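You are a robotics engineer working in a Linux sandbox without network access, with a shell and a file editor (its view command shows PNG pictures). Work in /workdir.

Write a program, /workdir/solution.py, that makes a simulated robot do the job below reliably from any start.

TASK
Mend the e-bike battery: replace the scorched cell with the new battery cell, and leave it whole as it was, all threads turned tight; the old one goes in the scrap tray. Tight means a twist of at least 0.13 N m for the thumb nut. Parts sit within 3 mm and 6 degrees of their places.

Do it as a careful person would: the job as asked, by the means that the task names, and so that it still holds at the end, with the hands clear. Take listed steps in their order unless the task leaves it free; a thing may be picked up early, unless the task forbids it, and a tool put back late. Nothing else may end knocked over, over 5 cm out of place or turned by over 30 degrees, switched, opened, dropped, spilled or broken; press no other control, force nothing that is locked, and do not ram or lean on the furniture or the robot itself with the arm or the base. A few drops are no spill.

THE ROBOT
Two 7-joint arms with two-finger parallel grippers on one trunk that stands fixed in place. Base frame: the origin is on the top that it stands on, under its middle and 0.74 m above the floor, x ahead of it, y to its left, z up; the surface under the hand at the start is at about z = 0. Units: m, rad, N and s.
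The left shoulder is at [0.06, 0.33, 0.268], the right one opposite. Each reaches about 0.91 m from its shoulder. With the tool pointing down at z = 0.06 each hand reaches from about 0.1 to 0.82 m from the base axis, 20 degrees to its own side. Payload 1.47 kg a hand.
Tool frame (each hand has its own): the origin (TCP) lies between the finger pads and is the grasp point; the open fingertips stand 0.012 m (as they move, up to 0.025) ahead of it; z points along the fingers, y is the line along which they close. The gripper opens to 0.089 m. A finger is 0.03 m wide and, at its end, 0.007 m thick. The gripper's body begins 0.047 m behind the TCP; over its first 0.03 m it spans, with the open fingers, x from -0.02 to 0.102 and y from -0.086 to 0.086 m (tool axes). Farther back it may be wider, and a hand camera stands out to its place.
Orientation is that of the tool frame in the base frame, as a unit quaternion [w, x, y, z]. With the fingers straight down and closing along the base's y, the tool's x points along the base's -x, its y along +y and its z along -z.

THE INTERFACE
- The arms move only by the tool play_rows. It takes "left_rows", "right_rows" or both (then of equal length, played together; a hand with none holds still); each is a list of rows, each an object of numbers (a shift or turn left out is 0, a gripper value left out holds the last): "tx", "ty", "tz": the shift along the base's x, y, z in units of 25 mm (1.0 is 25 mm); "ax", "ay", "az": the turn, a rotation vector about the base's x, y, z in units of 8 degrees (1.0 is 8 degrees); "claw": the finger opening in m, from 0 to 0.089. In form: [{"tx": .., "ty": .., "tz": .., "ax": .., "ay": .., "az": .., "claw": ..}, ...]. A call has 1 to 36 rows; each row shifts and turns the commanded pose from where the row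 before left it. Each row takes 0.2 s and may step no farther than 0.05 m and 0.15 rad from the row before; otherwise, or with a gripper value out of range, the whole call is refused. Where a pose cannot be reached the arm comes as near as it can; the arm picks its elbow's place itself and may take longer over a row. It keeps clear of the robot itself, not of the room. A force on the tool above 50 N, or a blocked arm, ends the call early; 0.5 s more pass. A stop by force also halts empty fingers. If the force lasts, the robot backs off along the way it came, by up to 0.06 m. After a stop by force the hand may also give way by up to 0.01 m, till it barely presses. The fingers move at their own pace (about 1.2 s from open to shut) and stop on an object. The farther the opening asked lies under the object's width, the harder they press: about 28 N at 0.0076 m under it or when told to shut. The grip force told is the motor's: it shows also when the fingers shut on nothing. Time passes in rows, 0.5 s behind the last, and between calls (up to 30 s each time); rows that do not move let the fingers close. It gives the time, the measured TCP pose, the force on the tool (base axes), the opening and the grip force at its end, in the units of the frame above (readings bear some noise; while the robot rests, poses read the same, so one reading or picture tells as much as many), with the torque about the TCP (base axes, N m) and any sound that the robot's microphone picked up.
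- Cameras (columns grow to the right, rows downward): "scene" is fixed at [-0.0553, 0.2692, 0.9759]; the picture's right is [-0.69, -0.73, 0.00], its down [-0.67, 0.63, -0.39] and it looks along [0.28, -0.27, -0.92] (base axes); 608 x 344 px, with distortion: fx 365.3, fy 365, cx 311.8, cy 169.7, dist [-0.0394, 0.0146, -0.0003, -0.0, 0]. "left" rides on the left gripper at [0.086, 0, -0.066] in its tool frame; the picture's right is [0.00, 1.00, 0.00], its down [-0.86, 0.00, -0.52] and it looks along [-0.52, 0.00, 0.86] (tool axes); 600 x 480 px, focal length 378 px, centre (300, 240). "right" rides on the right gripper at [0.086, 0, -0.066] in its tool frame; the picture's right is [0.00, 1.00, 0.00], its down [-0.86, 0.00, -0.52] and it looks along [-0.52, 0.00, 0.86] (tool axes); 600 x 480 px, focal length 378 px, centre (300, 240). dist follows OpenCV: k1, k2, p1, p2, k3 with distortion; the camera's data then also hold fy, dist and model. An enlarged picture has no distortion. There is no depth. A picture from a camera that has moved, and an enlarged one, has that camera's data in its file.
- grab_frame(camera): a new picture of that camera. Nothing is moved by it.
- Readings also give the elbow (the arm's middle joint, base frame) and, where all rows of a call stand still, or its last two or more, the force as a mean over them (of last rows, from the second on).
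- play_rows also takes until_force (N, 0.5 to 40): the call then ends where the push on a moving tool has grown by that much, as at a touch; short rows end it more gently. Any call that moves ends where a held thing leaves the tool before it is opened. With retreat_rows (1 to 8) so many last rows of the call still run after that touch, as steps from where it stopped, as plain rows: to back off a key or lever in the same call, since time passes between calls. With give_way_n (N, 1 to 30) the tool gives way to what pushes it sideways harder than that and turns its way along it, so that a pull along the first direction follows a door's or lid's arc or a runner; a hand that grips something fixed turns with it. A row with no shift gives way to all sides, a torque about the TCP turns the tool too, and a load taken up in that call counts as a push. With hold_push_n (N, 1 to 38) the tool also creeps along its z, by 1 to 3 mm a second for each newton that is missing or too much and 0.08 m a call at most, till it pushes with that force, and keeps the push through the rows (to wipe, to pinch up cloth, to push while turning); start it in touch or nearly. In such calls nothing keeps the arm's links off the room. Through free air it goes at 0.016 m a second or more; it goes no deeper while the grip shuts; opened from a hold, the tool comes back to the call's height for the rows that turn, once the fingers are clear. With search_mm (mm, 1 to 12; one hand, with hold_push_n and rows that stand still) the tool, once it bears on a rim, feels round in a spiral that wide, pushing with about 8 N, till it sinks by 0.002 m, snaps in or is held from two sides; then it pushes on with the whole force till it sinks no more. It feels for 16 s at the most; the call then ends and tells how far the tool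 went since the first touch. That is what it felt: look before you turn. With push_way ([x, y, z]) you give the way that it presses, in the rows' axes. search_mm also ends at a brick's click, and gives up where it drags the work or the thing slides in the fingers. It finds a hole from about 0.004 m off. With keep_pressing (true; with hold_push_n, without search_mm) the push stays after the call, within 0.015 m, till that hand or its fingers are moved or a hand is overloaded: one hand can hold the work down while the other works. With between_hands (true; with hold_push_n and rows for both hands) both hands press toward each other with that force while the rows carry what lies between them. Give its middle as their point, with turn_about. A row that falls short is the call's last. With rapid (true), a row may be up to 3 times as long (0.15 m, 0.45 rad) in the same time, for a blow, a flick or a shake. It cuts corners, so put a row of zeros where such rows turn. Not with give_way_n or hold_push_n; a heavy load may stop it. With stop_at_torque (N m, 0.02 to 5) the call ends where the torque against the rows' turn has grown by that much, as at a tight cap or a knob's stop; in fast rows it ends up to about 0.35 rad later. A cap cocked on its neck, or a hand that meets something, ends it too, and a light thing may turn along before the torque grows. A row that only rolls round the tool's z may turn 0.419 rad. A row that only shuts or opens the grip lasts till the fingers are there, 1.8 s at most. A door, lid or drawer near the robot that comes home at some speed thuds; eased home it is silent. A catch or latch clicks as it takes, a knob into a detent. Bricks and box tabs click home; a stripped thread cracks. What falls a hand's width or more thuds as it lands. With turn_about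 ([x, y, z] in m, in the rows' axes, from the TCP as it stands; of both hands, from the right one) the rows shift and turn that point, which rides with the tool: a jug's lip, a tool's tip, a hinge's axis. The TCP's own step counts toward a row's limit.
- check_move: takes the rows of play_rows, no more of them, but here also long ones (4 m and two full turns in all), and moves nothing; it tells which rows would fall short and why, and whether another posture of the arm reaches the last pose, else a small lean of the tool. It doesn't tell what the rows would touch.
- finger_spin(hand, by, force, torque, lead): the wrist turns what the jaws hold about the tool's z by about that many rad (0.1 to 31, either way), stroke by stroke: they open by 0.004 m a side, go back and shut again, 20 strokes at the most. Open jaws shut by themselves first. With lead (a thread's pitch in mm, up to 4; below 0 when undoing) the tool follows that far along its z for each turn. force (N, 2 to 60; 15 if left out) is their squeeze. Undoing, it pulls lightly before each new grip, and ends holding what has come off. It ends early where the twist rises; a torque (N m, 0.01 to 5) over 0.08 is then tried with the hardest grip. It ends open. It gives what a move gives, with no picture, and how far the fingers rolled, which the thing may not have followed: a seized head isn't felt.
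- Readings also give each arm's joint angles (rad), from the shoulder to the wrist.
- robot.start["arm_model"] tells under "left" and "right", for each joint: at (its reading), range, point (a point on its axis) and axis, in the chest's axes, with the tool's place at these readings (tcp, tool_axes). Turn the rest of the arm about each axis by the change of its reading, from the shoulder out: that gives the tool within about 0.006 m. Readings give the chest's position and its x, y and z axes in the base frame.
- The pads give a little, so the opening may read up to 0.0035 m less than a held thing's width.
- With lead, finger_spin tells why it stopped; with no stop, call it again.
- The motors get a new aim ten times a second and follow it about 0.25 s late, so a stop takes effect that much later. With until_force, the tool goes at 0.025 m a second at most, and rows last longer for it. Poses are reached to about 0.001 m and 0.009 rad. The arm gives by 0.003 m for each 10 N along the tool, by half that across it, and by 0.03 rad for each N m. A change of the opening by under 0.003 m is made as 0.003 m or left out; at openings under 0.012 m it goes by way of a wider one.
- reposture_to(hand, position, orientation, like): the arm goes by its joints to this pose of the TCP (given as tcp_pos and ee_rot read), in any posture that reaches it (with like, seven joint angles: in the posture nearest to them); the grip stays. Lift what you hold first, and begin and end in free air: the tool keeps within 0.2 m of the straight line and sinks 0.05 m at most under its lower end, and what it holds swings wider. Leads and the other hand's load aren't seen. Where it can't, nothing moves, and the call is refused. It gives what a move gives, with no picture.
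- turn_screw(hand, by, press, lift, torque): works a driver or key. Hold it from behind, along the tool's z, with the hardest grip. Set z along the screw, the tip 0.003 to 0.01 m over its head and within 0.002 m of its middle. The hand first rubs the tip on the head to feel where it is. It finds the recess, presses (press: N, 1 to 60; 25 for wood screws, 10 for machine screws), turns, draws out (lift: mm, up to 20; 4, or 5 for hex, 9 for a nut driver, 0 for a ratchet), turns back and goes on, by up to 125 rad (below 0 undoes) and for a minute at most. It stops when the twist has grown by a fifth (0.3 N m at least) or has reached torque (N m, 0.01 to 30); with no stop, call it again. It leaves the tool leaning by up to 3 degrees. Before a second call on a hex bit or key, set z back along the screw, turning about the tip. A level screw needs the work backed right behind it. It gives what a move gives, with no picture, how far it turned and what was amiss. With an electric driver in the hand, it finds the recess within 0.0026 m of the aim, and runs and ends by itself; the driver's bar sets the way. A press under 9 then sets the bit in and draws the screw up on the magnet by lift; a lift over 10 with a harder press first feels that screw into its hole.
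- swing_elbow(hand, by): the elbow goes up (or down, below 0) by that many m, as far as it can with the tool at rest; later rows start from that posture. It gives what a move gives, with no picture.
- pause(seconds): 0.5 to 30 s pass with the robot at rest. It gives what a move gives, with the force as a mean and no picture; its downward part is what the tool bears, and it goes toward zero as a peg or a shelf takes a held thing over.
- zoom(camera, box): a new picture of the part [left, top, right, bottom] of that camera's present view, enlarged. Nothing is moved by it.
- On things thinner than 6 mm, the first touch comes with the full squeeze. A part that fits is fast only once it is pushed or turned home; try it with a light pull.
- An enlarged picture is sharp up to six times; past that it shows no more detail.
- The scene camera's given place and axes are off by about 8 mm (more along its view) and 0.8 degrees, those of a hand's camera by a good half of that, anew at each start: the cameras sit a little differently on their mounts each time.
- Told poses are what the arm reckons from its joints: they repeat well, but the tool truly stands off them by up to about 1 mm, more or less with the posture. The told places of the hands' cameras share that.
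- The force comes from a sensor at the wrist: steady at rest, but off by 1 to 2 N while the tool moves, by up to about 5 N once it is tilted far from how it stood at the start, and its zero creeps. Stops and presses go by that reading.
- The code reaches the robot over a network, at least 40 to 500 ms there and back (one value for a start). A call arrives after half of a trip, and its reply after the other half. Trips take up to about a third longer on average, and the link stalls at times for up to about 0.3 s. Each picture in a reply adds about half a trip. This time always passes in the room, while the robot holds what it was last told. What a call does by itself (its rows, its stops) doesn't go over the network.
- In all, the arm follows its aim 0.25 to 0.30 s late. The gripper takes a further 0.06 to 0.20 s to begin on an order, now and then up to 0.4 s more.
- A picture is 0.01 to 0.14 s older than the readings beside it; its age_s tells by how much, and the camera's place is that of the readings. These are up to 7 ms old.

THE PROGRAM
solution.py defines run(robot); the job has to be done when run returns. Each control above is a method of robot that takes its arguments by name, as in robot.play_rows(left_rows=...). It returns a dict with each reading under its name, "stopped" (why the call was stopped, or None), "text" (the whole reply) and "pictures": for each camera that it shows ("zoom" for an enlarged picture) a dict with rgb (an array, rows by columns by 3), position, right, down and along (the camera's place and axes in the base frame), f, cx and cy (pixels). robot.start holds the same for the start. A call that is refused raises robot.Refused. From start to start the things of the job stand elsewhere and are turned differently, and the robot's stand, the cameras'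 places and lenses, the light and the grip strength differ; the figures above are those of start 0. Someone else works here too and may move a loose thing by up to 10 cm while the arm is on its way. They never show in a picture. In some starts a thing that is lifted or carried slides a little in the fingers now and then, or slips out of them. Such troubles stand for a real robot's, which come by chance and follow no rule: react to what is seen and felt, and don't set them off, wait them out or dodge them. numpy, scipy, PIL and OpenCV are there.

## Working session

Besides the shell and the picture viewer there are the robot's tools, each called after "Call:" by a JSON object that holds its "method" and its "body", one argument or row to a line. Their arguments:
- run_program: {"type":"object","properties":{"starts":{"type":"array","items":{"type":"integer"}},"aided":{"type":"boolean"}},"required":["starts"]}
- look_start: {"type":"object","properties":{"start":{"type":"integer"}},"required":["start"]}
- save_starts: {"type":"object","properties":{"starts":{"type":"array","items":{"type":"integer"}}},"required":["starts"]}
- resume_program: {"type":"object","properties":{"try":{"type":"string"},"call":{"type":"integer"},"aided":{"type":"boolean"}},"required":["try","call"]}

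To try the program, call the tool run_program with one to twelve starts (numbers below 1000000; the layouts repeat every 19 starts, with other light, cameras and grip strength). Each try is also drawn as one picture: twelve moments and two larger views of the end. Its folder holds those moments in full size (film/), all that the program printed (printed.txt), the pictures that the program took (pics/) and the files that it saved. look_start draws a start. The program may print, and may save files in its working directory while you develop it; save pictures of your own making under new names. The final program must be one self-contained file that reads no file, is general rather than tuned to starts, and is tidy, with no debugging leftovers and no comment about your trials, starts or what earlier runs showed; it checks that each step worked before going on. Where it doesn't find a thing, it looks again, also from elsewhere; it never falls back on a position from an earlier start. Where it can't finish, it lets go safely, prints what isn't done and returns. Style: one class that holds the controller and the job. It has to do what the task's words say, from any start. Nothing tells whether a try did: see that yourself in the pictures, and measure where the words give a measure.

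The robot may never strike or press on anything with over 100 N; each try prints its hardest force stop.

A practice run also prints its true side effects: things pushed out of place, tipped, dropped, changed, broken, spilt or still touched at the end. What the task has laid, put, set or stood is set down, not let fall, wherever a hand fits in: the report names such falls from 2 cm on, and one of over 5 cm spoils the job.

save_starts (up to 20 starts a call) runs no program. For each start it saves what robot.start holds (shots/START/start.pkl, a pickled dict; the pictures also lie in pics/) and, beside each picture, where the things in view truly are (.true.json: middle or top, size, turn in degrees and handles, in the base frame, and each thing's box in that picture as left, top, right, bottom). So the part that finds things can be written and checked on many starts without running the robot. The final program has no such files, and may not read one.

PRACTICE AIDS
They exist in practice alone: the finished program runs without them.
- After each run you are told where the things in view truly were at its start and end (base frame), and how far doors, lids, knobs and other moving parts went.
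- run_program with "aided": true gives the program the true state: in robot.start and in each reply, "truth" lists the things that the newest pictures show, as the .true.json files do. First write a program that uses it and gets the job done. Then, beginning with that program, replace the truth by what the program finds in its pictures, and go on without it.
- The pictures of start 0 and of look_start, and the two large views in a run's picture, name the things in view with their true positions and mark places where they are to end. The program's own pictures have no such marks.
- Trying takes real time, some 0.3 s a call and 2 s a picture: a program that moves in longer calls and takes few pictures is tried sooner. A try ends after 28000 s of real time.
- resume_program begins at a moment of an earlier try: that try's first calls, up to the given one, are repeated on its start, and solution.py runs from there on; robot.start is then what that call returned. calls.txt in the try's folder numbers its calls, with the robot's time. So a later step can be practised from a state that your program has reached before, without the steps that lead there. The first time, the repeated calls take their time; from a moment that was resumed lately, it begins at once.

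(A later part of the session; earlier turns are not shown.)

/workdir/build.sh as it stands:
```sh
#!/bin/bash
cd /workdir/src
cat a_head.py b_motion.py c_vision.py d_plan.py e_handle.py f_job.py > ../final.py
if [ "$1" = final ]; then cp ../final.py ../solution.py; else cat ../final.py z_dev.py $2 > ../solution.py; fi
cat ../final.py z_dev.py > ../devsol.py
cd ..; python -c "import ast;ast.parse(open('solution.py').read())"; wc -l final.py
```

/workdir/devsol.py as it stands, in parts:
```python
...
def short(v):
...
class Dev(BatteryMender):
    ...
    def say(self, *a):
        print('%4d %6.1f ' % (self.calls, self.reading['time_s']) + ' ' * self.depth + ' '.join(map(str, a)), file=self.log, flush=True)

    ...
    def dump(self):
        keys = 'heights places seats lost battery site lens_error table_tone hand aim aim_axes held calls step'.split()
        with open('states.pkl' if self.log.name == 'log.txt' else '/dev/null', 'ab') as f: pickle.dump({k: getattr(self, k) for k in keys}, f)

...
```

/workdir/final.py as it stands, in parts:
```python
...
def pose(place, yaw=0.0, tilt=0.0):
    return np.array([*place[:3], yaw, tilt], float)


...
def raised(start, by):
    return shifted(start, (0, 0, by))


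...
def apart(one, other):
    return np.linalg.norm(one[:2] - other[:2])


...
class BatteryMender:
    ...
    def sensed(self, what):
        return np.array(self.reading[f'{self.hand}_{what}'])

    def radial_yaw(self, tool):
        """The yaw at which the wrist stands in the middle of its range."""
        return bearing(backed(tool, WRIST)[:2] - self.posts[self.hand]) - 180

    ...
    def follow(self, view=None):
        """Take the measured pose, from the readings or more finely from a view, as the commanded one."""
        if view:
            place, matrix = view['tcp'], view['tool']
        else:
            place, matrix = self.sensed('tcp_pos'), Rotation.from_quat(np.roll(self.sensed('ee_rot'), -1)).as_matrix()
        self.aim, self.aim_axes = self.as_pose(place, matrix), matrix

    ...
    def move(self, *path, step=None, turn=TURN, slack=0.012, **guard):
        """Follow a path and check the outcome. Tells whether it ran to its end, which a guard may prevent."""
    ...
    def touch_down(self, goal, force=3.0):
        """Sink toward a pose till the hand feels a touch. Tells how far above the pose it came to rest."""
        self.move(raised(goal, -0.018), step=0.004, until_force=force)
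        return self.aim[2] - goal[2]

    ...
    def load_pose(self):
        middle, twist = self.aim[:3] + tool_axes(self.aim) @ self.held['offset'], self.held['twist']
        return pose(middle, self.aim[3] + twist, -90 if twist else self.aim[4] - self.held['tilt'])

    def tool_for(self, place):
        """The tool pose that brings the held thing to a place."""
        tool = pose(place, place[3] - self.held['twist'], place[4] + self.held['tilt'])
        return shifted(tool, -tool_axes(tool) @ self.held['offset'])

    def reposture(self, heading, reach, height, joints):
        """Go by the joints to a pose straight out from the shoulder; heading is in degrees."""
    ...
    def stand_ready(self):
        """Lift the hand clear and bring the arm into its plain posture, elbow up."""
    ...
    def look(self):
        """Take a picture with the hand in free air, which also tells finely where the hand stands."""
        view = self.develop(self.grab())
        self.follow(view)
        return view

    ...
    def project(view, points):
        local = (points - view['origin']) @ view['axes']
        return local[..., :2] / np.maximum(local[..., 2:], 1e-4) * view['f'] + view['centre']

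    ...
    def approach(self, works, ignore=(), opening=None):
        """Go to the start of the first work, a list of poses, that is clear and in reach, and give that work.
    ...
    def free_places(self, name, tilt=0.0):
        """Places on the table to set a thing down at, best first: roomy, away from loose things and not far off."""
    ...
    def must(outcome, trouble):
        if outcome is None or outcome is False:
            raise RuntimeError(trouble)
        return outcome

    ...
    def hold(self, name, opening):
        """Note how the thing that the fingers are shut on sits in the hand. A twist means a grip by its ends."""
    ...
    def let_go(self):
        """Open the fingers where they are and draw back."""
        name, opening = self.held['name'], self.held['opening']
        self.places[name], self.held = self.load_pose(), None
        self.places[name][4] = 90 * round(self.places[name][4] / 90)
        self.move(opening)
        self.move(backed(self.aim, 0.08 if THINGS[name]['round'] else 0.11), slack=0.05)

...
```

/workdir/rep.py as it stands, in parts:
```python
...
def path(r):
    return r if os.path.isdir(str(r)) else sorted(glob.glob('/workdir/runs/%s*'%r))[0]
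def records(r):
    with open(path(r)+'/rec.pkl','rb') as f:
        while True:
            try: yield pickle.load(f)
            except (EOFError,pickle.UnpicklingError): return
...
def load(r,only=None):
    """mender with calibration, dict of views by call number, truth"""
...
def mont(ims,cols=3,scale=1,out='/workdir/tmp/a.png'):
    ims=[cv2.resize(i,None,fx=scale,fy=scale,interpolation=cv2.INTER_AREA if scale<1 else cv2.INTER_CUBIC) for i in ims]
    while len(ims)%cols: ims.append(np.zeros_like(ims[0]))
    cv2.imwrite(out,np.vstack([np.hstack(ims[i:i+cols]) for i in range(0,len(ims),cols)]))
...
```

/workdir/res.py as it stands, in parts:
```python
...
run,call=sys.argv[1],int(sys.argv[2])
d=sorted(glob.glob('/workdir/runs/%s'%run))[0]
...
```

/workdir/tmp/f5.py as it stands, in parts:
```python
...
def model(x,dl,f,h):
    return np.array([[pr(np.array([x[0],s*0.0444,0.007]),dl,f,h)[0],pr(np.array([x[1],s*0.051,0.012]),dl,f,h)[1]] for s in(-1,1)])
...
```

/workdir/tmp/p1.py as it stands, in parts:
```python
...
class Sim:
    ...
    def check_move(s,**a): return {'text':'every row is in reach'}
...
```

View /workdir/tmp/a.png

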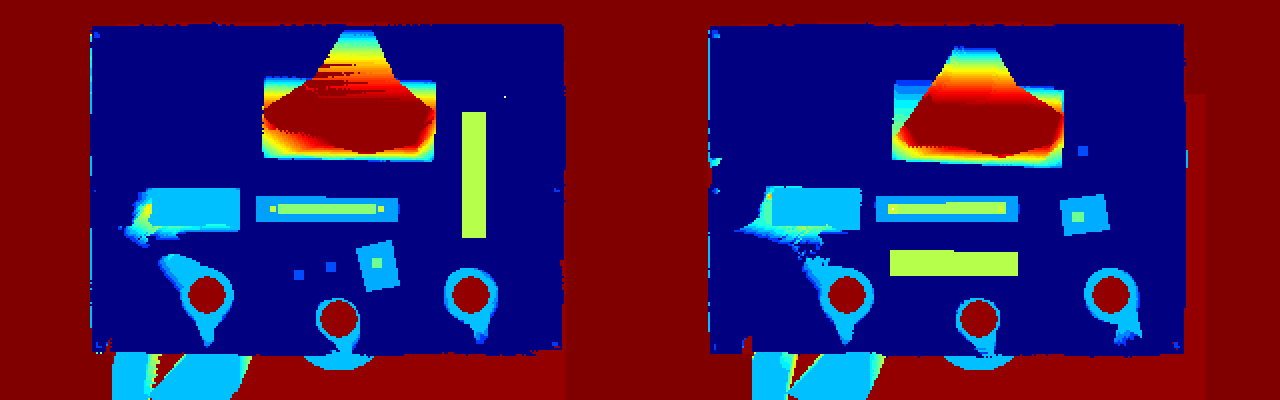

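```bash
cd /workdir && awk '$1>=350 && $1<=375' runs/032_start201/log.txt | grep " play \| repo \|check\|> seat\|> put_on" | sed 's/  */ /g; s/\[ /[/g; s/ \]/]/g; s/ at .* J / J /; s/{.*}//' | cut -c1-130 | tail -19; python tmp/v1.py 025_start18:$(grep -n "spot first nut\|spot second nut" runs/025_start18/log.txt | awk '{print $2}' | head -3 | tr '\n' ',' | sed 's/,$//') >/dev/null 2>&1; cat tmp/v1.py | head -20; grep "TRUTH thumb nut" runs/025_start18/log.txt runs/02[789]_start18/log.txt runs/031_start18/log.txt | cut -c1-120 | head -12
```

```text
 357 560.8 play 8  aim [0.51 -0.3787 0.0275 -201.1927 0.] J [-0.1,0.3,-0.0,2.3,0.0,0.5,0.3] 
 358 562.6 play 1 aim [0.51 -0.3787 0.0275 -201.1927 0.] J [-0.1,0.3,-0.0,2.3,0.0,0.5,0.3] 
 359 564.9 play 6 aim [0.51 -0.3787 0.0275 -111.1927 0.] J [-0.4,0.3,0.2,2.3,-0.1,0.5,-1.2] 
 360 566.7 play 1 aim [0.51 -0.3787 0.0275 -111.1927 0.] J [-0.4,0.3,0.2,2.3,-0.1,0.5,-1.2] 
 361 568.4 play 5  aim [0.51 -0.3787 0.0495 -111.1927 0.] J [-0.4,0.3,0.3,2.3,-0.1,0.6,-1.2] 
 362 569.4 play 1 aim [0.51 -0.3787 0.0495 -111.1927 0.] J [-0.4,0.3,0.3,2.3,-0.1,0.6,-1.2] 
 362 569.4 > seat ~ 0.007
 363 569.4 check: right hand would fall short: row 19, 20, 21, 22, 23 (row 19: the arm would meet the robot's body; short by 0.0 m
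 364 569.4 check: right hand would fall short: row 29, 30, 31, 32, 33, 34, 35, 36 (row 29: the arm would meet the robot's body; sh
 365 569.4 check: right hand would fall short: row 17, 18, 19, 20, 21, 22 (row 17: the arm would meet the robot's body; short by 0
 366 569.4 check: right hand would fall short: row 28, 29, 30, 31, 32, 33, 34, 35, 36 (row 28: the arm would meet the robot's body
 367 569.4 check: right hand would fall short: row 32, 33, 34, 35, 36 (row 32: the arm would meet the robot's body; short by 0.0 m
 368 569.4 check: right hand would fall short: row 30, 31, 32, 33, 34 (row 30: the arm would meet the robot's body; short by 0.0 m
 369 569.4 check: right hand would fall short: row 28, 29, 30, 31, 32, 33, 34 (row 28: the arm would meet the robot's body; short 
 370 569.4 check: right hand would fall short: row 27, 28, 29, 30, 31, 32, 33, 34 (row 27: the arm would meet the robot's body; sh
 371 569.4 check: right hand would fall short: row 28 (row 28: the arm would meet the robot's body; short by 0.007 m and 0.0 rad; 
 372 569.4 check: right hand would fall short: row 25, 26 (row 25: the arm would meet the robot's body; short by 0.009 m and 0.0 r
 374 580.2 play 36 aim [0.1748 0.267 0.1445 -145.8821 0.] J [-1.1,-0.6,2.1,1.9,0.6,1.0,-0.5] 
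 375 582.8 play 9 aim [0.1748 0.267 0.1445 -145.8821 0.] J [-1.0,-0.8,2.1,1.5,0.7,1.2,0.4] 
import sys; sys.path.insert(0,'/workdir')
from rep import *
ims=[]
for a in sys.argv[1:]:
    r,ns=a.split(':'); ns=list(map(int,ns.split(',')))
    m,V=load(r,set(ns))
    ims+=[draw(m,V[n]) for n in ns if n in V]
mont(ims,3,0.8)
runs/025_start18/log.txt:  83  133.6   TRUTH thumb nut [0.175, -0.107, 0.094] -90.0 0
runs/025_start18/log.txt: 121  252.0   TRUTH thumb nut [0.175, 0.167, 0.094] -90.0 0
runs/025_start18/log.txt: 121  252.0   TRUTH thumb nut [0.27, -0.089, 0.007] -19.0 0
runs/025_start18/log.txt: 146  346.0   TRUTH thumb nut [0.238, 0.132, 0.007] 71.0 180
runs/025_start18/log.txt: 146  346.0   TRUTH thumb nut [0.27, -0.089, 0.007] -19.0 0
runs/027_start18/log.txt: 147  346.3  TRUTH thumb nut [0.238, 0.132, 0.007] 71.0 180
runs/027_start18/log.txt: 147  346.3  TRUTH thumb nut [0.27, -0.089, 0.007] -19.0 0
```

```bash
cd /workdir && cat > tmp/b1.py <<'EOF'
import re
out = open('probe.txt', 'w')
def P(*a): print(*a, file=out, flush=True)
def probe(path):
    rows = next(rows for rows in (m.rows(path, 0.05 * k, 20 * k) for k in range(1, 20)) if len(rows) <= 36)
    t = m.robot.check_move(**{m.hand + '_rows': rows})['text']
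    k = re.search(r'\(row (\d+): (.*?); short by ([\d.]+) m and ([\d.]+) rad; (\w+ \w+)', t)
    return (k[2].split()[-1][0] + ('!' if k[5][0] == 'n' else '?')) if k else '. '
def same(like):
    t = m.reading['time_s']
    m.call('reposture_to', hand=m.hand, position=m.aim[:3].tolist(), like=list(map(float, like)), orientation=np.roll(Rotation.from_matrix(m.aim_axes).as_quat(), 1).tolist())
    P('repo', np.round(like, 2), '->', m.sensed('joint angles'), m.sensed('tcp_pos'), m.sensed('grip_width'), 'dt %.1f' % (m.reading['time_s'] - t), m.reading['text'][:80].replace('\n', ' '))
P(m.sensed('joint angles'), m.sensed('tcp_pos'))
J = m.sensed('joint angles'); same(J + 0.4 * np.array([-1, 0, 1, 0, 0, 0, 0]))
t = m.reading['time_s']; m.call('swing_elbow', hand='right', by=0.1); P('swing', m.sensed('joint angles'), m.sensed('tcp_pos'), 'dt %.1f' % (m.reading['time_s'] - t), m.reading['text'][:150].replace('\n', ' '))
J = m.sensed('joint angles'); same(J + J[2] * np.array([1, 0, -1, 0, 0, 0, 0]))
m.move(pose((0.36, -0.33, 0.36), m.aim[3])); m.stand_ready()
for heading, reach, height, like in ((20, 0.37, 0.56, [1.75, -0.1, -2.1, 0.9, 0, 2.25, 0]), (30, 0.37, 0.56, [1.75, -0.45, -2.1, 0.9, 0, 2.25, 0]), (40, 0.33, 0.56, [1.0, -0.5, -1.4, 1.2, 0, 2.25, 0]), (25, 0.25, 0.56, [0.6, -0.6, -0.6, 1.4, 0, 2.25, 0]), (30, 0.36, 0.54, [2.3, -0.4, -2.6, 0.9, 0, 2.25, 0])):
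    m.hand = 'left'; m.aim = None; m.follow()
    try: m.reposture(heading, reach, height, like)
    except RuntimeError as e: P(e); continue
    P('park', m.sensed('joint angles').round(2), m.sensed('elbow'), m.sensed('tcp_pos'))
    m.hand = 'right'; m.aim = None; m.follow()
    for spot, zs in (((0.175, 0.267), (0.1145, 0.17)), ((0.067, 0.16), (0.07, 0.15))):
        for z in zs:
            P(spot, z, ''.join(probe([pose((0.36, 0.05, 0.2), (yaw - 180) / 2), pose((spot[0] + 0.06, spot[1] - 0.03, z), yaw), pose((*spot, z), yaw)]) for yaw in range(-270, 31, 20)))
EOF
python res.py 032_start201 362 tmp/b1.py
```

```text
1256 final.py
state at call 362 step 9
```

Call:
{"method": "resume_program", "body": {
  "try": "032_start201",
  "call": 362
}}

```text
start 201: the program ran to its end; ended at 652 s after 330 calls; force stops 0; side effects: pack nut0 is still touched; picture: runs/035_start201/film.png
truly, at the start (base frame, m): battery cell middle [0.032, 0.243, 0.035], turned 152.0 degrees; battery cover middle [0.175, 0.13, 0.06], turned -90.0 degrees; pack scrap top [0.105, -0.154, 0.004], turned -126.0 degrees; battery leaflet middle [0.441, 0.091, 0.133], turned -84.0 degrees; cell block middle [0.175, 0.46, 0.011], turned -90.0 degrees
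truly, at the end (base frame, m):
```

```bash
cd /workdir && cat runs/035*/probe.txt | cut -c1-250
```

```text
[-0.363  0.257  0.251  2.309 -0.115  0.585 -1.22 ] [ 0.51   -0.3781  0.0493]
repo [-0.76  0.26  0.65  2.31 -0.12  0.58 -1.22] -> [-0.661  0.293  0.548  2.302 -0.274  0.606 -1.103] [ 0.5095 -0.3783  0.0491] 0.02 dt 1.3 time_s: 570.7 left_tcp_pos: [0.4078, 0.4566, 0.5595] left_ee_rot: [0.0, 0.985, 0
swing [-0.66   0.293  0.546  2.302 -0.272  0.606 -1.103] [ 0.5095 -0.3782  0.049 ] dt 1.1 time_s: 571.8 left_tcp_pos: [0.4078, 0.4566, 0.5596] left_ee_rot: [0.0, 0.985, 0.173, 0.0] left_force: [-0.4, -0.1, -0.3] left_moment: [0.06, -0.08, -
repo [-0.11  0.29  0.    2.3  -0.27  0.61 -1.1 ] -> [-0.286  0.253  0.176  2.307 -0.086  0.588 -1.241] [ 0.5095 -0.3786  0.0492] 0.02 dt 1.3 time_s: 573.1 left_tcp_pos: [0.4078, 0.4566, 0.5596] left_ee_rot: [0.0, 0.985, 0
park [ 1.5   0.1  -2.    1.06  0.11  2.12 -0.09] [0.108  0.3238 0.562 ] [0.4078 0.4566 0.5596]
(0.175, 0.267) 0.1145 . . . . . . . . . . . a!a!a!. . 
(0.175, 0.267) 0.17 . . . . a!. . . . . . a!a!a!a!. 
(0.067, 0.16) 0.07 . . . . . . . . . b!. . . . . . 
(0.067, 0.16) 0.15 . . . . . . . . . . . . . . . . 
park [ 1.41  0.08 -2.05  1.05  0.08  2.12 -0.07] [0.106  0.3389 0.562 ] [0.3804 0.5162 0.5603]
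(0.175, 0.267) 0.1145 . . . . . . . . . . . a!a!a!. . 
(0.175, 0.267) 0.17 . . a!. a!. . . . . . a!a!a!. . 
(0.067, 0.16) 0.07 . . . . . . . . . b!. . . . . . 
(0.067, 0.16) 0.15 . . . . . . . . . . . . . . . . 
park [ 0.56 -0.35 -0.82  1.21 -0.3   2.15  0.3 ] [0.025  0.3979 0.5559] [0.3123 0.5427 0.5601]
(0.175, 0.267) 0.1145 . . . . . . . . . . . a!a!a!. . 
(0.175, 0.267) 0.17 . . . . . . . . . . a!a!a!a!a!. 
(0.067, 0.16) 0.07 . . . . . . . . . b!. . . . . . 
(0.067, 0.16) 0.15 . . . . . . . . . a!a!a!a!. . . 
park [ 0.28 -0.48 -0.35  1.42 -0.2   2.17  0.28] [-0.023   0.373   0.5509] [0.2863 0.436  0.5604]
(0.175, 0.267) 0.1145 . . . . . . . . . . . a!a!a!. . 
(0.175, 0.267) 0.17 . . . . . . . . . . a!a!a!a!a!a!
(0.067, 0.16) 0.07 . . . . . a!a!. . b!b!. . . . . 
(0.067, 0.16) 0.15 a!a!a!a!a!a!a!a!a!a!a!a!a!a!a!a!
park [ 1.87  0.18 -2.54  1.25  0.11  2.04 -0.1 ] [0.086 0.313 0.564] [0.3718 0.51   0.5406]
(0.175, 0.267) 0.1145 . . . . . . . . . . . a!a!a!. . 
(0.175, 0.267) 0.17 . . . . . . . . . . a!a!a!a!a!. 
(0.067, 0.16) 0.07 . . . . . . . . . b!. . . . . . 
(0.067, 0.16) 0.15 . . . . . . . . . a!. . . . . . 
```

```bash
cd /workdir && cat > tmp/k1.py <<'EOF'
import sys; sys.path.insert(0,'/workdir')
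from rep import *
def fk(model,chest,q):
    R,t=np.eye(3),np.zeros(3); cols=[]
    for p,a,d in zip(model['point'],model['axis'],q-np.array(model['at'])):
        p,a=R@p+t,R@a; cols.append((p,a)); S=Rotation.from_rotvec(a*d).as_matrix(); R,t=S@R,S@(t-p)+p
    tcp=R@model['tcp']+t
    return tcp+chest,R@np.array(model['tool_axes']).T,np.array([np.r_[np.cross(a,tcp-p),a] for p,a in cols]).T
D=[]
for r in sorted(glob.glob('/workdir/runs/032_*')):
    it=records(r); S=next(it); last=S; low=(9,); 
    for n,(name,arg,rep) in enumerate(it,1):
        if not isinstance(rep,dict) or 'left_tcp_pos' not in rep: continue
        if name=='play_rows' and 'right_rows' in arg and not rep['stopped'] and 'out of reach' not in rep['text'] and len(arg['right_rows'])>8 and 'hold_push_n' not in arg:
            D.append((r[-3:],n,S['arm_model']['right'],np.array(last['right_joint angles']),arg['right_rows'],np.array(rep['right_joint angles'])))
        e=rep['right_elbow']
        if e[2]<low[0]: low=(e[2],n,e,np.round(rep['right_joint angles'],1))
        last=rep
    print(r[-3:],*low)
pickle.dump(D,open('/workdir/tmp/D.pkl','wb'))
def sim(model,q,rows,W):
    p,R,_=fk(model,0,q)
    for r in rows:
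        if 'tx' not in r: continue
        p=p+.025*np.array([r['tx'],r['ty'],r['tz']]); R=Rotation.from_rotvec(np.radians(8*np.array([r['ax'],r['ay'],r['az']]))).as_matrix()@R
        for _ in range(2):
            a,B,J=fk(model,0,q); q=q+W*(np.linalg.pinv(J*W)@np.r_[p-a,Rotation.from_matrix(R@B.T).as_rotvec()])
    return q
D=[d for d in D if abs(d[5][0]+d[5][2]-d[3][0]-d[3][2])>0.4]
E=np.array([sim(d[2],d[3],d[4],np.ones(7))-d[5] for d in D]); print(len(D),np.percentile(np.abs(E[:,2]),[50,75,90,97,100]))
for k in np.argsort(-np.abs(E[:,2]))[:8]: print(D[k][:2],D[k][3].round(1),D[k][5].round(1),E[k].round(1))
EOF
python tmp/k1.py
```

```text
193 0.4472 22 [-0.1769, -0.3129, 0.4472] [-0.1 -1.1 -0.   2.9 -0.   0.5  0. ]
194 0.288 203 [0.186, -0.0609, 0.288] [ 1.   1.3  0.5  0.5 -0.7  1.2 -2.4]
195 0.3989 271 [0.197, -0.101, 0.3989] [ 0.9  1.   0.6  1.  -0.5  1.3 -1.3]
197 0.448 23 [-0.177, -0.3141, 0.448] [-0.1 -1.1 -0.   2.9 -0.   0.5  0. ]
198 0.3321 196 [0.2351, -0.098, 0.3321] [ 0.8  1.2  0.8  0.8 -1.   1.3 -1.7]
199 0.4469 21 [-0.177, -0.3149, 0.4469] [-0.1 -1.1 -0.   2.9 -0.   0.5  0. ]
200 0.447 22 [-0.1781, -0.317, 0.447] [-0.1 -1.1 -0.   2.9 -0.   0.5  0. ]
201 0.395 344 [0.2449, -0.1349, 0.395] [ 0.6  1.1  1.3  1.6  2.1 -1.3 -2.6]
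202 0.259 274 [0.2901, -0.1411, 0.259] [ 0.5  1.6  1.7  2.  -1.8  1.6 -2. ]
204 0.4141 292 [0.2091, -0.1169, 0.4141] [ 0.9  0.9  0.3  1.3 -0.3  0.9  0.9]
206 0.4472 23 [-0.1769, -0.314, 0.4472] [-0.1 -1.1 -0.   2.9 -0.   0.5  0. ]
208 0.4481 22 [-0.1769, -0.3141, 0.4481] [-0.1 -1.1 -0.   2.9 -0.   0.5  0. ]
150 [0.014  0.0256 0.0431 0.0637 0.345 ]
('208', 87) [ 1.1 -0.7 -0.   2.9 -0.   1.  -1.6] [-0.  -0.2 -0.4  2.9 -0.2  0.5  0.2] [-0.3  0.   0.3 -0.   0.2 -0.  -0.1]
('194', 231) [ 1.   0.2 -0.9  2.5  0.2  0.5 -0.3] [ 1.7  0.3 -0.5  1.9  0.2  0.9 -0.4] [ 0.1  0.  -0.1  0.   0.1  0.  -0. ]
('201', 348) [ 0.6  1.   1.4  1.4  2.2 -1.6 -2.7] [-1.3  0.6  1.9  1.7  2.5 -1.7 -2.4] [ 0.1  0.1  0.1  0.  -0.1 -0.1  0.1]
('202', 164) [ 0.5 -1.   0.5  2.8  0.3  1.6 -0.4] [ 0.6  0.6  0.8  1.7 -0.4  1.3 -0. ] [-0.   0.   0.1 -0.  -0.   0.   0. ]
('206', 233) [ 0.5  0.7 -0.6  1.8  0.5  0.8 -1.6] [ 0.9 -0.1  0.1  2.4  0.   0.8 -0.5] [ 0.1  0.  -0.1 -0.  -0.   0.   0. ]
('204', 196) [ 0.8  0.6  0.8  1.8 -0.5  0.9  0.3] [ 0.1 -0.1  0.9  2.3  0.1  1.  -0.6] [-0.1 -0.   0.1  0.   0.   0.  -0. ]
('202', 156) [-0.1 -0.5  0.1  2.1  0.1  1.5 -0.1] [ 0.2  0.3  1.   1.9 -0.3  1.1  1.3] [-0.   0.   0.1 -0.  -0.   0.   0. ]
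('198', 191) [-0.1 -0.8  0.6  2.2  0.4  1.7 -0.5] [ 0.8  1.1  0.9  0.8 -1.   1.4 -1.7] [-0.   0.   0.1 -0.  -0.   0.  -0. ]
```

```bash
cd /workdir && cat > tmp/v4.py <<'EOF'
"""v4.py run:call:name ...: crops round the true place of things"""
import sys; sys.path.insert(0,'/workdir')
from rep import *
ims=[]
for a in sys.argv[1:]:
    r,n,x,y,z=a.split(':'); n=int(n); m,V=load(r,{n}); v=V[n]
    u=m.project(v,np.array([float(x),float(y),float(z)])); d=np.linalg.norm(v['origin']-[float(x),float(y),float(z)])
    h=int(0.03*v['f']/d); im=cv2.getRectSubPix(v['rgb'][...,::-1].copy(),(2*h,2*h),tuple(map(float,u)))
    ims.append(cv2.resize(im,(300,300),interpolation=cv2.INTER_CUBIC))
mont(ims,4)
EOF
grep -n "grab\|zoom" runs/027_start18/calls.txt | tail -5; grep "< fit first nut\|< fit second nut" runs/032_start201/log.txt | tail -2 | cut -c1-150; grep "< fit second nut" runs/027_start18/log.txt | cut -c1-150|tail -3; ls runs/027_start18/pics | head; grep "< fit first nut" runs/032_start198/log.txt | head -2| cut -c1-150
```

```text
113:113 241.8 s grab_frame
117:117 247.0 s grab_frame
121:121 252.2 s grab_frame
146:146 346.3 s grab_frame
147:147 346.6 s grab_frame
 353  555.6     < fit second nut [<view 353>] [  0.506  -0.3788  0.006 -180.    0.  ] = [[  0.51   -0.3787  0.006 -180.    0.  ], 1] 
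 355  557.1   < fit second nut [<view 355>] [  0.51   -0.3787  0.006 -180.    0.  ] = [[  0.5101  -0.3786  0.006 -180.    0.  ], 0.9318] 
 147  346.3   < fit second nut [<view 147>] [0.1722 0.0449 0.093 0.   0.  ] = [[0.1733 0.0427 0.093 0.   0.  ], 0.08] 
 147  346.3   < fit second nut [<view 147>] [0.2362 0.1289 0.006 0.   0.  ] = [[0.2365 0.1331 0.006 0.   0.  ], 1] 
179_right.json
179_right.png
180_right.json
180_right.png
  93  194.0    < fit first nut [<view 93>] [  0.4162  -0.2641  0.006 -180.    0.  ] = [[  0.4208  -0.2606  0.006 -180.    0.  ], 1] 
```

```bash
cd /workdir && ls runs/029_start18/pics runs/031_start18/pics runs/028_start18/pics runs/030_start17/pics| tr '\n' ' '; python tmp/v4.py 032_start201:353:.51:-.3787:.006 032_start201:355:.51:-.3787:.006 025_start18:146:.238:.132:.006 032_start198:93:.42:-.26:.006
```

```text
runs/028_start18/pics: 180_right.json 180_right.png 184_right.json 184_right.png 186_right.json 186_right.png 195_right.json 195_right.png 198_right.json 198_right.png  runs/029_start18/pics: 180_right.json 180_right.png 184_right.json 184_right.png 186_right.json 186_right.png 200_right.json 200_right.png 204_right.json 204_right.png 206_right.json 206_right.png 215_right.json 215_right.png  runs/030_start17/pics: 273_right.json 273_right.png 277_right.json 277_right.png 280_right.json 280_right.png 283_right.json 283_right.png 287_right.json 287_right.png  runs/031_start18/pics: 201_right.json 201_right.png 
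```

View /workdir/tmp/a.png

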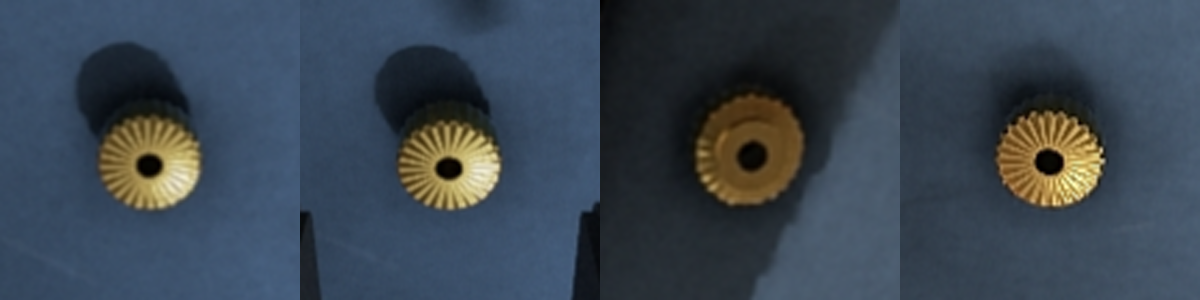

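```bash
cd /workdir && cat > tmp/b1.py <<'EOF'
name = 'second nut'
for k in range(4):
    if k == 0: spot = next(m.free_places(name)); spot = pose(spot, -150)
    place = pose((*spot[:2], 0.017), spot[3], 66 - m.held['tilt'])
    goal = m.tool_for(place)
    m.must(m.approach([[raised(goal, 0.02)]]), 'no')
    m.say('touch', m.touch_down(goal))
    m.let_go()
    grip = pose((*spot[:2], 0.0275), spot[3])
    m.move(raised(grip, 0.08))
    v = m.look(); t = [t for t in m.robot.grab_frame(camera='right')['truth'] if t['name'] == 'thumb nut']
    t = min(t, key=lambda t: apart(np.array(t['centre']), spot)); m.say('NUT', short(spot), t['centre'], t.get('yaw'), t.get('tilt'), 'seen', short(m.spot(name, [v], pose(spot), 0.1, 0.2)))
    spot = pose((*t['centre'][:2], 0.006), spot[3]); grip = pose((*spot[:2], 0.0275), spot[3])
    m.move(raised(grip, 0.04)); m.look(); m.move(grip, step=0.005, until_force=4); m.move(0.0)
    m.places[name] = spot; m.hold(name, 0.04); m.move(raised(m.aim, 0.02))
EOF
python res.py 032_start201 362 tmp/b1.py
```

```text
1256 final.py
state at call 362 step 9
```

Call:
{"method": "resume_program", "body": {
  "try": "032_start201",
  "call": 362,
  "aided": true
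}}

```text
start 201: the program ran to its end; ended at 569 s after 0 calls; force stops 0; side effects: pack nut0 is still touched; picture: runs/036_start201/film.png
truly, at the start (base frame, m): battery cell middle [0.032, 0.243, 0.035], turned 152.0 degrees; battery cover middle [0.175, 0.13, 0.06], turned -90.0 degrees; pack scrap top [0.105, -0.154, 0.004], turned -126.0 degrees; battery leaflet middle [0.441, 0.091, 0.133], turned -84.0 degrees; cell block middle [0.175, 0.46, 0.011], turned -90.0 degrees
truly, at the end (base frame, m): 
CRASH Traceback (most recent call last):
  File "solution.py", line 1376, in run
    m.must(m.approach([[raised(goal, 0.02)]]), 'no')
    ~~~~~~^^^^^^^^^^^^^^^^^^^^^^^^^^^^^^^^^^^^^^^^^^
  File "solution.py", line 862, in must
    raise RuntimeError(trouble)
RuntimeError: no
```

```bash
cd /workdir && grep "NUT\|touch \|RAISED\|Error\|< fit\|w 0.0[012].* g 2" runs/036*/log.txt | sed 's/  */ /g; s/ J .*//' | cut -c1-190 | awk '!/play/ || /play 1 /' | head -40; ls runs/036*/pics | tr '\n' ' '
```

```text
 raise RuntimeError(trouble)
RuntimeError: nols: cannot access 'runs/036*/pics': No such file or directory
```

```bash
cd /workdir && cat > tmp/b1.py <<'EOF'
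name = 'second nut'
for k in range(4):
    spots = list(itertools.islice(m.free_places(name), 30)) if k == 0 else [spot]
    goals = [m.tool_for(pose((*s[:2], 0.017), m.radial_yaw(s) + off, 66)) for s in spots for off in (0, 30, -30, 60, -60, 90, -90, 120, -120)] if k == 0 else [m.tool_for(pose((*spot[:2], 0.017), spot[3], 66))]
    goal = m.must(m.approach([raised(g, 0.02), g] for g in goals), 'no')[1]
    m.say('touch', m.touch_down(goal))
    spot = pose(m.load_pose(), goal[3])
    m.let_go()
    grip = pose((*spot[:2], 0.0275), spot[3])
    m.move(raised(grip, 0.08))
    v = m.look(); t = [t for t in m.robot.grab_frame(camera='right')['truth'] if t['name'] == 'thumb nut']
    t = min(t, key=lambda t: apart(np.array(t['centre']), spot)); m.say('NUT', short(spot), t['centre'], t.get('yaw'), t.get('tilt'), 'seen', short(m.spot(name, [v], pose(spot), 0.1, 0.2)))
    spot = pose((*t['centre'][:2], 0.006), spot[3]); grip = pose((*spot[:2], 0.0275), spot[3])
    m.move(raised(grip, 0.04)); m.look(); m.move(grip, step=0.005, until_force=4); m.move(0.0)
    m.places[name] = spot; m.hold(name, 0.04); m.move(raised(m.aim, 0.02))
EOF
python res.py 032_start201 362 tmp/b1.py
```

```text
1256 final.py
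state at call 362 step 9
```

Call:
{"method": "resume_program", "body": {
  "try": "032_start201",
  "call": 362,
  "aided": true
}}

```text
start 201: the program ran to its end; ended at 589 s after 9 calls; force stops 0; side effects: none; picture: runs/037_start201/film.png
truly, at the start (base frame, m): battery cell middle [0.032, 0.243, 0.035], turned 152.0 degrees; battery cover middle [0.175, 0.13, 0.06], turned -90.0 degrees; pack scrap top [0.105, -0.154, 0.004], turned -126.0 degrees; battery leaflet middle [0.441, 0.091, 0.133], turned -84.0 degrees; cell block middle [0.175, 0.46, 0.011], turned -90.0 degrees
truly, at the end (base frame, m): 
CRASH (most recent call last):
  File "solution.py", line 1382, in run
    t = min(t, key=lambda t: apart(np.array(t['centre']), spot)); m.say('NUT', short(spot), t['centre'], t.get('yaw'), t.get('tilt'), 'seen', short(m.spot(name, [v], pose(spot), 0.1, 0.2)))
ValueError: min() iterable argument is empty
```

```bash
cd /workdir && grep "NUT\|touch \|RAISED\|Error\|< fit\|w 0.0[012].* g 2" runs/037*/log.txt | sed 's/  */ /g' | cut -c1-190 | awk '!/play/ || /play 1 /' | head -40; ls runs/037*/pics | tr '\n' ' '
```

```text
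 366 583.0 touch -0.0017448378261297054
 t = min(t, key=lambda t: apart(np.array(t['centre']), spot)); m.say('NUT', short(spot), t['centre'], t.get('yaw'), t.get('tilt'), 'seen', short(m.spot(name, [v], pose(spot), 0.1, 0.2)))
ValueError: min() iterable argument is empty
415_right.json 415_right.png 416_right.json 416_right.png 
```

```bash
cd /workdir && sed 's/  */ /g' runs/037*/log.txt | cut -c1-220 | head -14; python - <<'EOF'
import cv2,glob,numpy as np
a=cv2.imread('runs/037_start201/pics/415_right.png'); fs=sorted(glob.glob('runs/037_start201/film/*'))
b=[cv2.resize(cv2.imread(f),(600,375)) for f in fs[-5:-4]+fs[-1:]]
cv2.imwrite('tmp/a.png',np.hstack([a[:375]]+b))
EOF
```

```text
 362 569.4 > approach ~
 364 578.9 play 36 aim [ 0.2719 0.1104 0.0457 -84.5377 66. ] at [0.2764, 0.1036, 0.112] w 0.02 g 26.8 F [1.4, 0.8, 0.3] J [0.3,0.1,0.6,2.6,2.3,0.8,-2.8] 
 365 580.6 play 5 aim [ 0.2719 0.1104 0.0457 -84.5377 66. ] at [0.2715, 0.1098, 0.0467] w 0.02 g 27.8 F [0.9, 0.8, 0.1] J [0.3,0.4,0.5,2.5,2.2,0.8,-3.0] 
 365 580.6 < approach = [[ 0.2719 0.1104 0.0457 -84.5377 66. ], [ 0.2719 0.1104 0.0257 -84.5377 66. ]] 
 366 583.0 play 10 {'until_force': 3.0} aim [ 0.2719 0.1104 0.0077 -84.5377 66. ] at [0.2721, 0.1107, 0.024] w 0.02 g 28.0 F [1.1, 1.1, 0.9] J [0.4,0.5,0.4,2.4,2.2,0.9,-3.1] !! stopped in row 8 (right hand): the force on
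 366 583.0 < touch_down [ 0.2719 0.1104 0.0257 -84.5377 66. ] = -0.001745 
 366 583.0 touch -0.0017448378261297054
 366 583.0 > let_go
 367 584.4 play 1 aim [ 0.2721 0.1107 0.024 -84.4723 66.1513] at [0.2719, 0.1104, 0.0237] w 0.04 g 0.0 F [1.1, 0.7, 0.5] J [0.4,0.5,0.4,2.4,2.2,0.9,-3.1] 
 368 585.8 play 2 aim [ 0.2791 0.0379 0.0563 -84.4723 66.1513] at [0.2789, 0.037, 0.0568] w 0.04 g 0.0 F [1.1, 0.7, 0.5] J [0.3,0.3,0.3,2.6,2.0,1.0,-2.9] 
 369 588.5 play 10 aim [ 0.2702 0.1303 0.1075 -84.5377 0. ] at [0.2709, 0.1291, 0.1075] w 0.04 g 0.1 F [-0.3, 0.1, 0.4] J [0.9,0.3,0.2,2.1,-0.1,0.8,-0.5] 
Traceback (most recent call last):
 File "solution.py", line 1382, in run
 t = min(t, key=lambda t: apart(np.array(t['centre']), spot)); m.say('NUT', short(spot), t['centre'], t.get('yaw'), t.get('tilt'), 'seen', short(m.spot(name, [v], pose(spot), 0.1, 0.2)))
```

View /workdir/tmp/a.png

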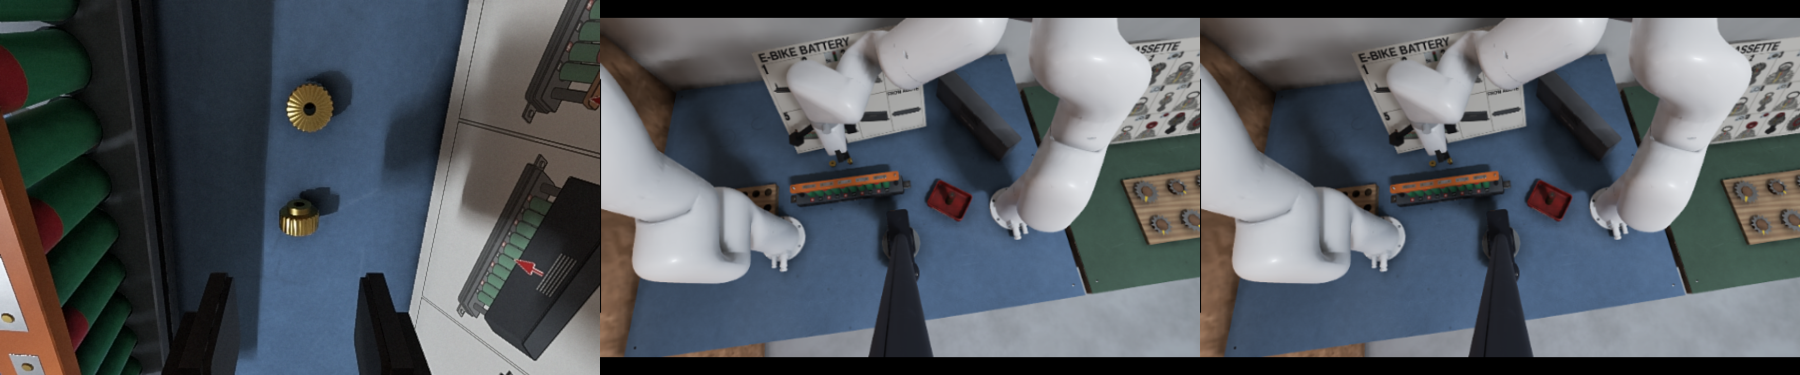

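```bash
cd /workdir && python - <<'EOF'
s=open('tmp/b1.py').read()
a=s.index("    v = m.look()"); b=s.index("    m.move(raised(grip, 0.04))")
s=s[:a]+'''    v = m.look(); seen = m.spot(name, [v], pose(spot), 0.025, 0.0); m.say('NUT', short(spot), 'seen', short(seen))
    spot = pose((*seen[:2], 0.006), spot[3]); grip = pose((*spot[:2], 0.0275), spot[3])
'''+s[b:]
open('tmp/b1.py','w').write(s)
EOF
python res.py 032_start201 362 tmp/b1.py
```

```text
1256 final.py
state at call 362 step 9
```

Call:
{"method": "resume_program", "body": {
  "try": "032_start201",
  "call": 362,
  "aided": true
}}

```text
start 201: the program ran to its end; ended at 655 s after 49 calls; force stops 0; side effects: pack nut0 is still touched; picture: runs/038_start201/film.png
truly, at the start (base frame, m): battery cell middle [0.032, 0.243, 0.035], turned 152.0 degrees; battery cover middle [0.175, 0.13, 0.06], turned -90.0 degrees; pack scrap top [0.105, -0.154, 0.004], turned -126.0 degrees; battery leaflet middle [0.441, 0.091, 0.133], turned -84.0 degrees; cell block middle [0.175, 0.46, 0.011], turned -90.0 degrees
truly, at the end (base frame, m):
```

```bash
cd /workdir && grep "NUT\|TRUTH th\|touch \|RAISED\|Error\|< fit\|w 0.0[012].* g 2" runs/038*/log.txt | sed 's/  */ /g; s/ J .*//' | cut -c1-150 | awk '!/play/ || /play 1 /' | head -40; python - <<'EOF'
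import cv2,glob,numpy as np
fs=sorted(glob.glob('runs/038_start201/pics/*.png'))
ims=[cv2.resize(cv2.imread(f)[170:370,200:400],(300,300)) for f in fs]
while len(ims)%4: ims.append(ims[0]*0)
cv2.imwrite('tmp/a.png',np.vstack([np.hstack(ims[i:i+4]) for i in range(0,len(ims),4)]))
EOF
```

```text
 366 583.2 touch -0.0018448378261297048
 370 588.6 < fit second nut [<view 370>] [0.2703 0.1178 0.006 0. 0. ] = [[0.2704 0.1239 0.006 0. 0. ], 1] 
 370 588.6 NUT [ 0.2703 0.1298 0.0153 -84.5377 0. ] seen [0.2704 0.1239 0.006 0. 0. ]
 374 594.3 play 1 aim [ 0.2704 0.1239 0.0275 -84.5377 0. ] at [0.2709, 0.1236, 0.0281] w 0.0196 g 28.2 F [0.3, 0.0, 0.4]
 375 595.2 play 1 aim [ 0.2704 0.1239 0.0475 -84.5377 0. ] at [0.2715, 0.1241, 0.0479] w 0.0196 g 27.6 F [0.1, 0.2, 0.2]
 378 602.1 touch -0.0018448378261297048
 382 608.3 < fit second nut [<view 382>] [0.2677 0.1156 0.006 0. 0. ] = [[0.2721 0.1187 0.006 0. 0. ], 1] 
 382 608.3 NUT [ 0.2717 0.1236 0.0151 -84.5377 0. ] seen [0.2721 0.1187 0.006 0. 0. ]
 386 614.0 play 1 aim [ 0.2721 0.1187 0.0275 -84.5377 0. ] at [0.2714, 0.119, 0.0278] w 0.0196 g 27.8 F [0.4, 0.1, 0.5]
 387 614.9 play 1 aim [ 0.2721 0.1187 0.0475 -84.5377 0. ] at [0.2713, 0.1191, 0.0473] w 0.0196 g 28.1 F [0.3, 0.1, 0.0]
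 390 621.8 touch -0.001644837826129706
 394 627.2 < fit second nut [<view 394>] [0.2762 0.1109 0.006 0. 0. ] = [[0.2728 0.1134 0.006 0. 0. ], 0.7955] 
 394 627.2 NUT [ 0.2722 0.1189 0.0154 -84.5377 0. ] seen [0.2728 0.1134 0.006 0. 0. ]
 398 633.0 play 1 aim [ 0.2728 0.1134 0.0275 -84.5377 0. ] at [0.2735, 0.1139, 0.0284] w 0.0196 g 28.2 F [0.2, -0.1, 0.4]
 399 633.9 play 1 aim [ 0.2728 0.1134 0.0475 -84.5377 0. ] at [0.2737, 0.1139, 0.0482] w 0.0196 g 27.8 F [0.3, 0.4, 0.0]
 402 640.9 touch -0.001644837826129706
 406 647.0 < fit second nut [<view 406>] [0.2745 0.1015 0.006 0. 0. ] = [[0.2752 0.108 0.006 0. 0. ], 1] 
 406 647.0 NUT [ 0.2745 0.1135 0.0153 -84.5377 0. ] seen [0.2752 0.108 0.006 0. 0. ]
 410 652.8 play 1 aim [ 0.2752 0.108 0.0275 -84.5377 0. ] at [0.2754, 0.1089, 0.0279] w 0.0196 g 27.8 F [0.0, 0.4, 0.0]
 411 654.6 play 1 aim [ 0.2752 0.108 0.0475 -84.5377 0. ] at [0.2751, 0.1095, 0.0488] w 0.0196 g 27.8 F [0.7, -0.2, 0.1]
```

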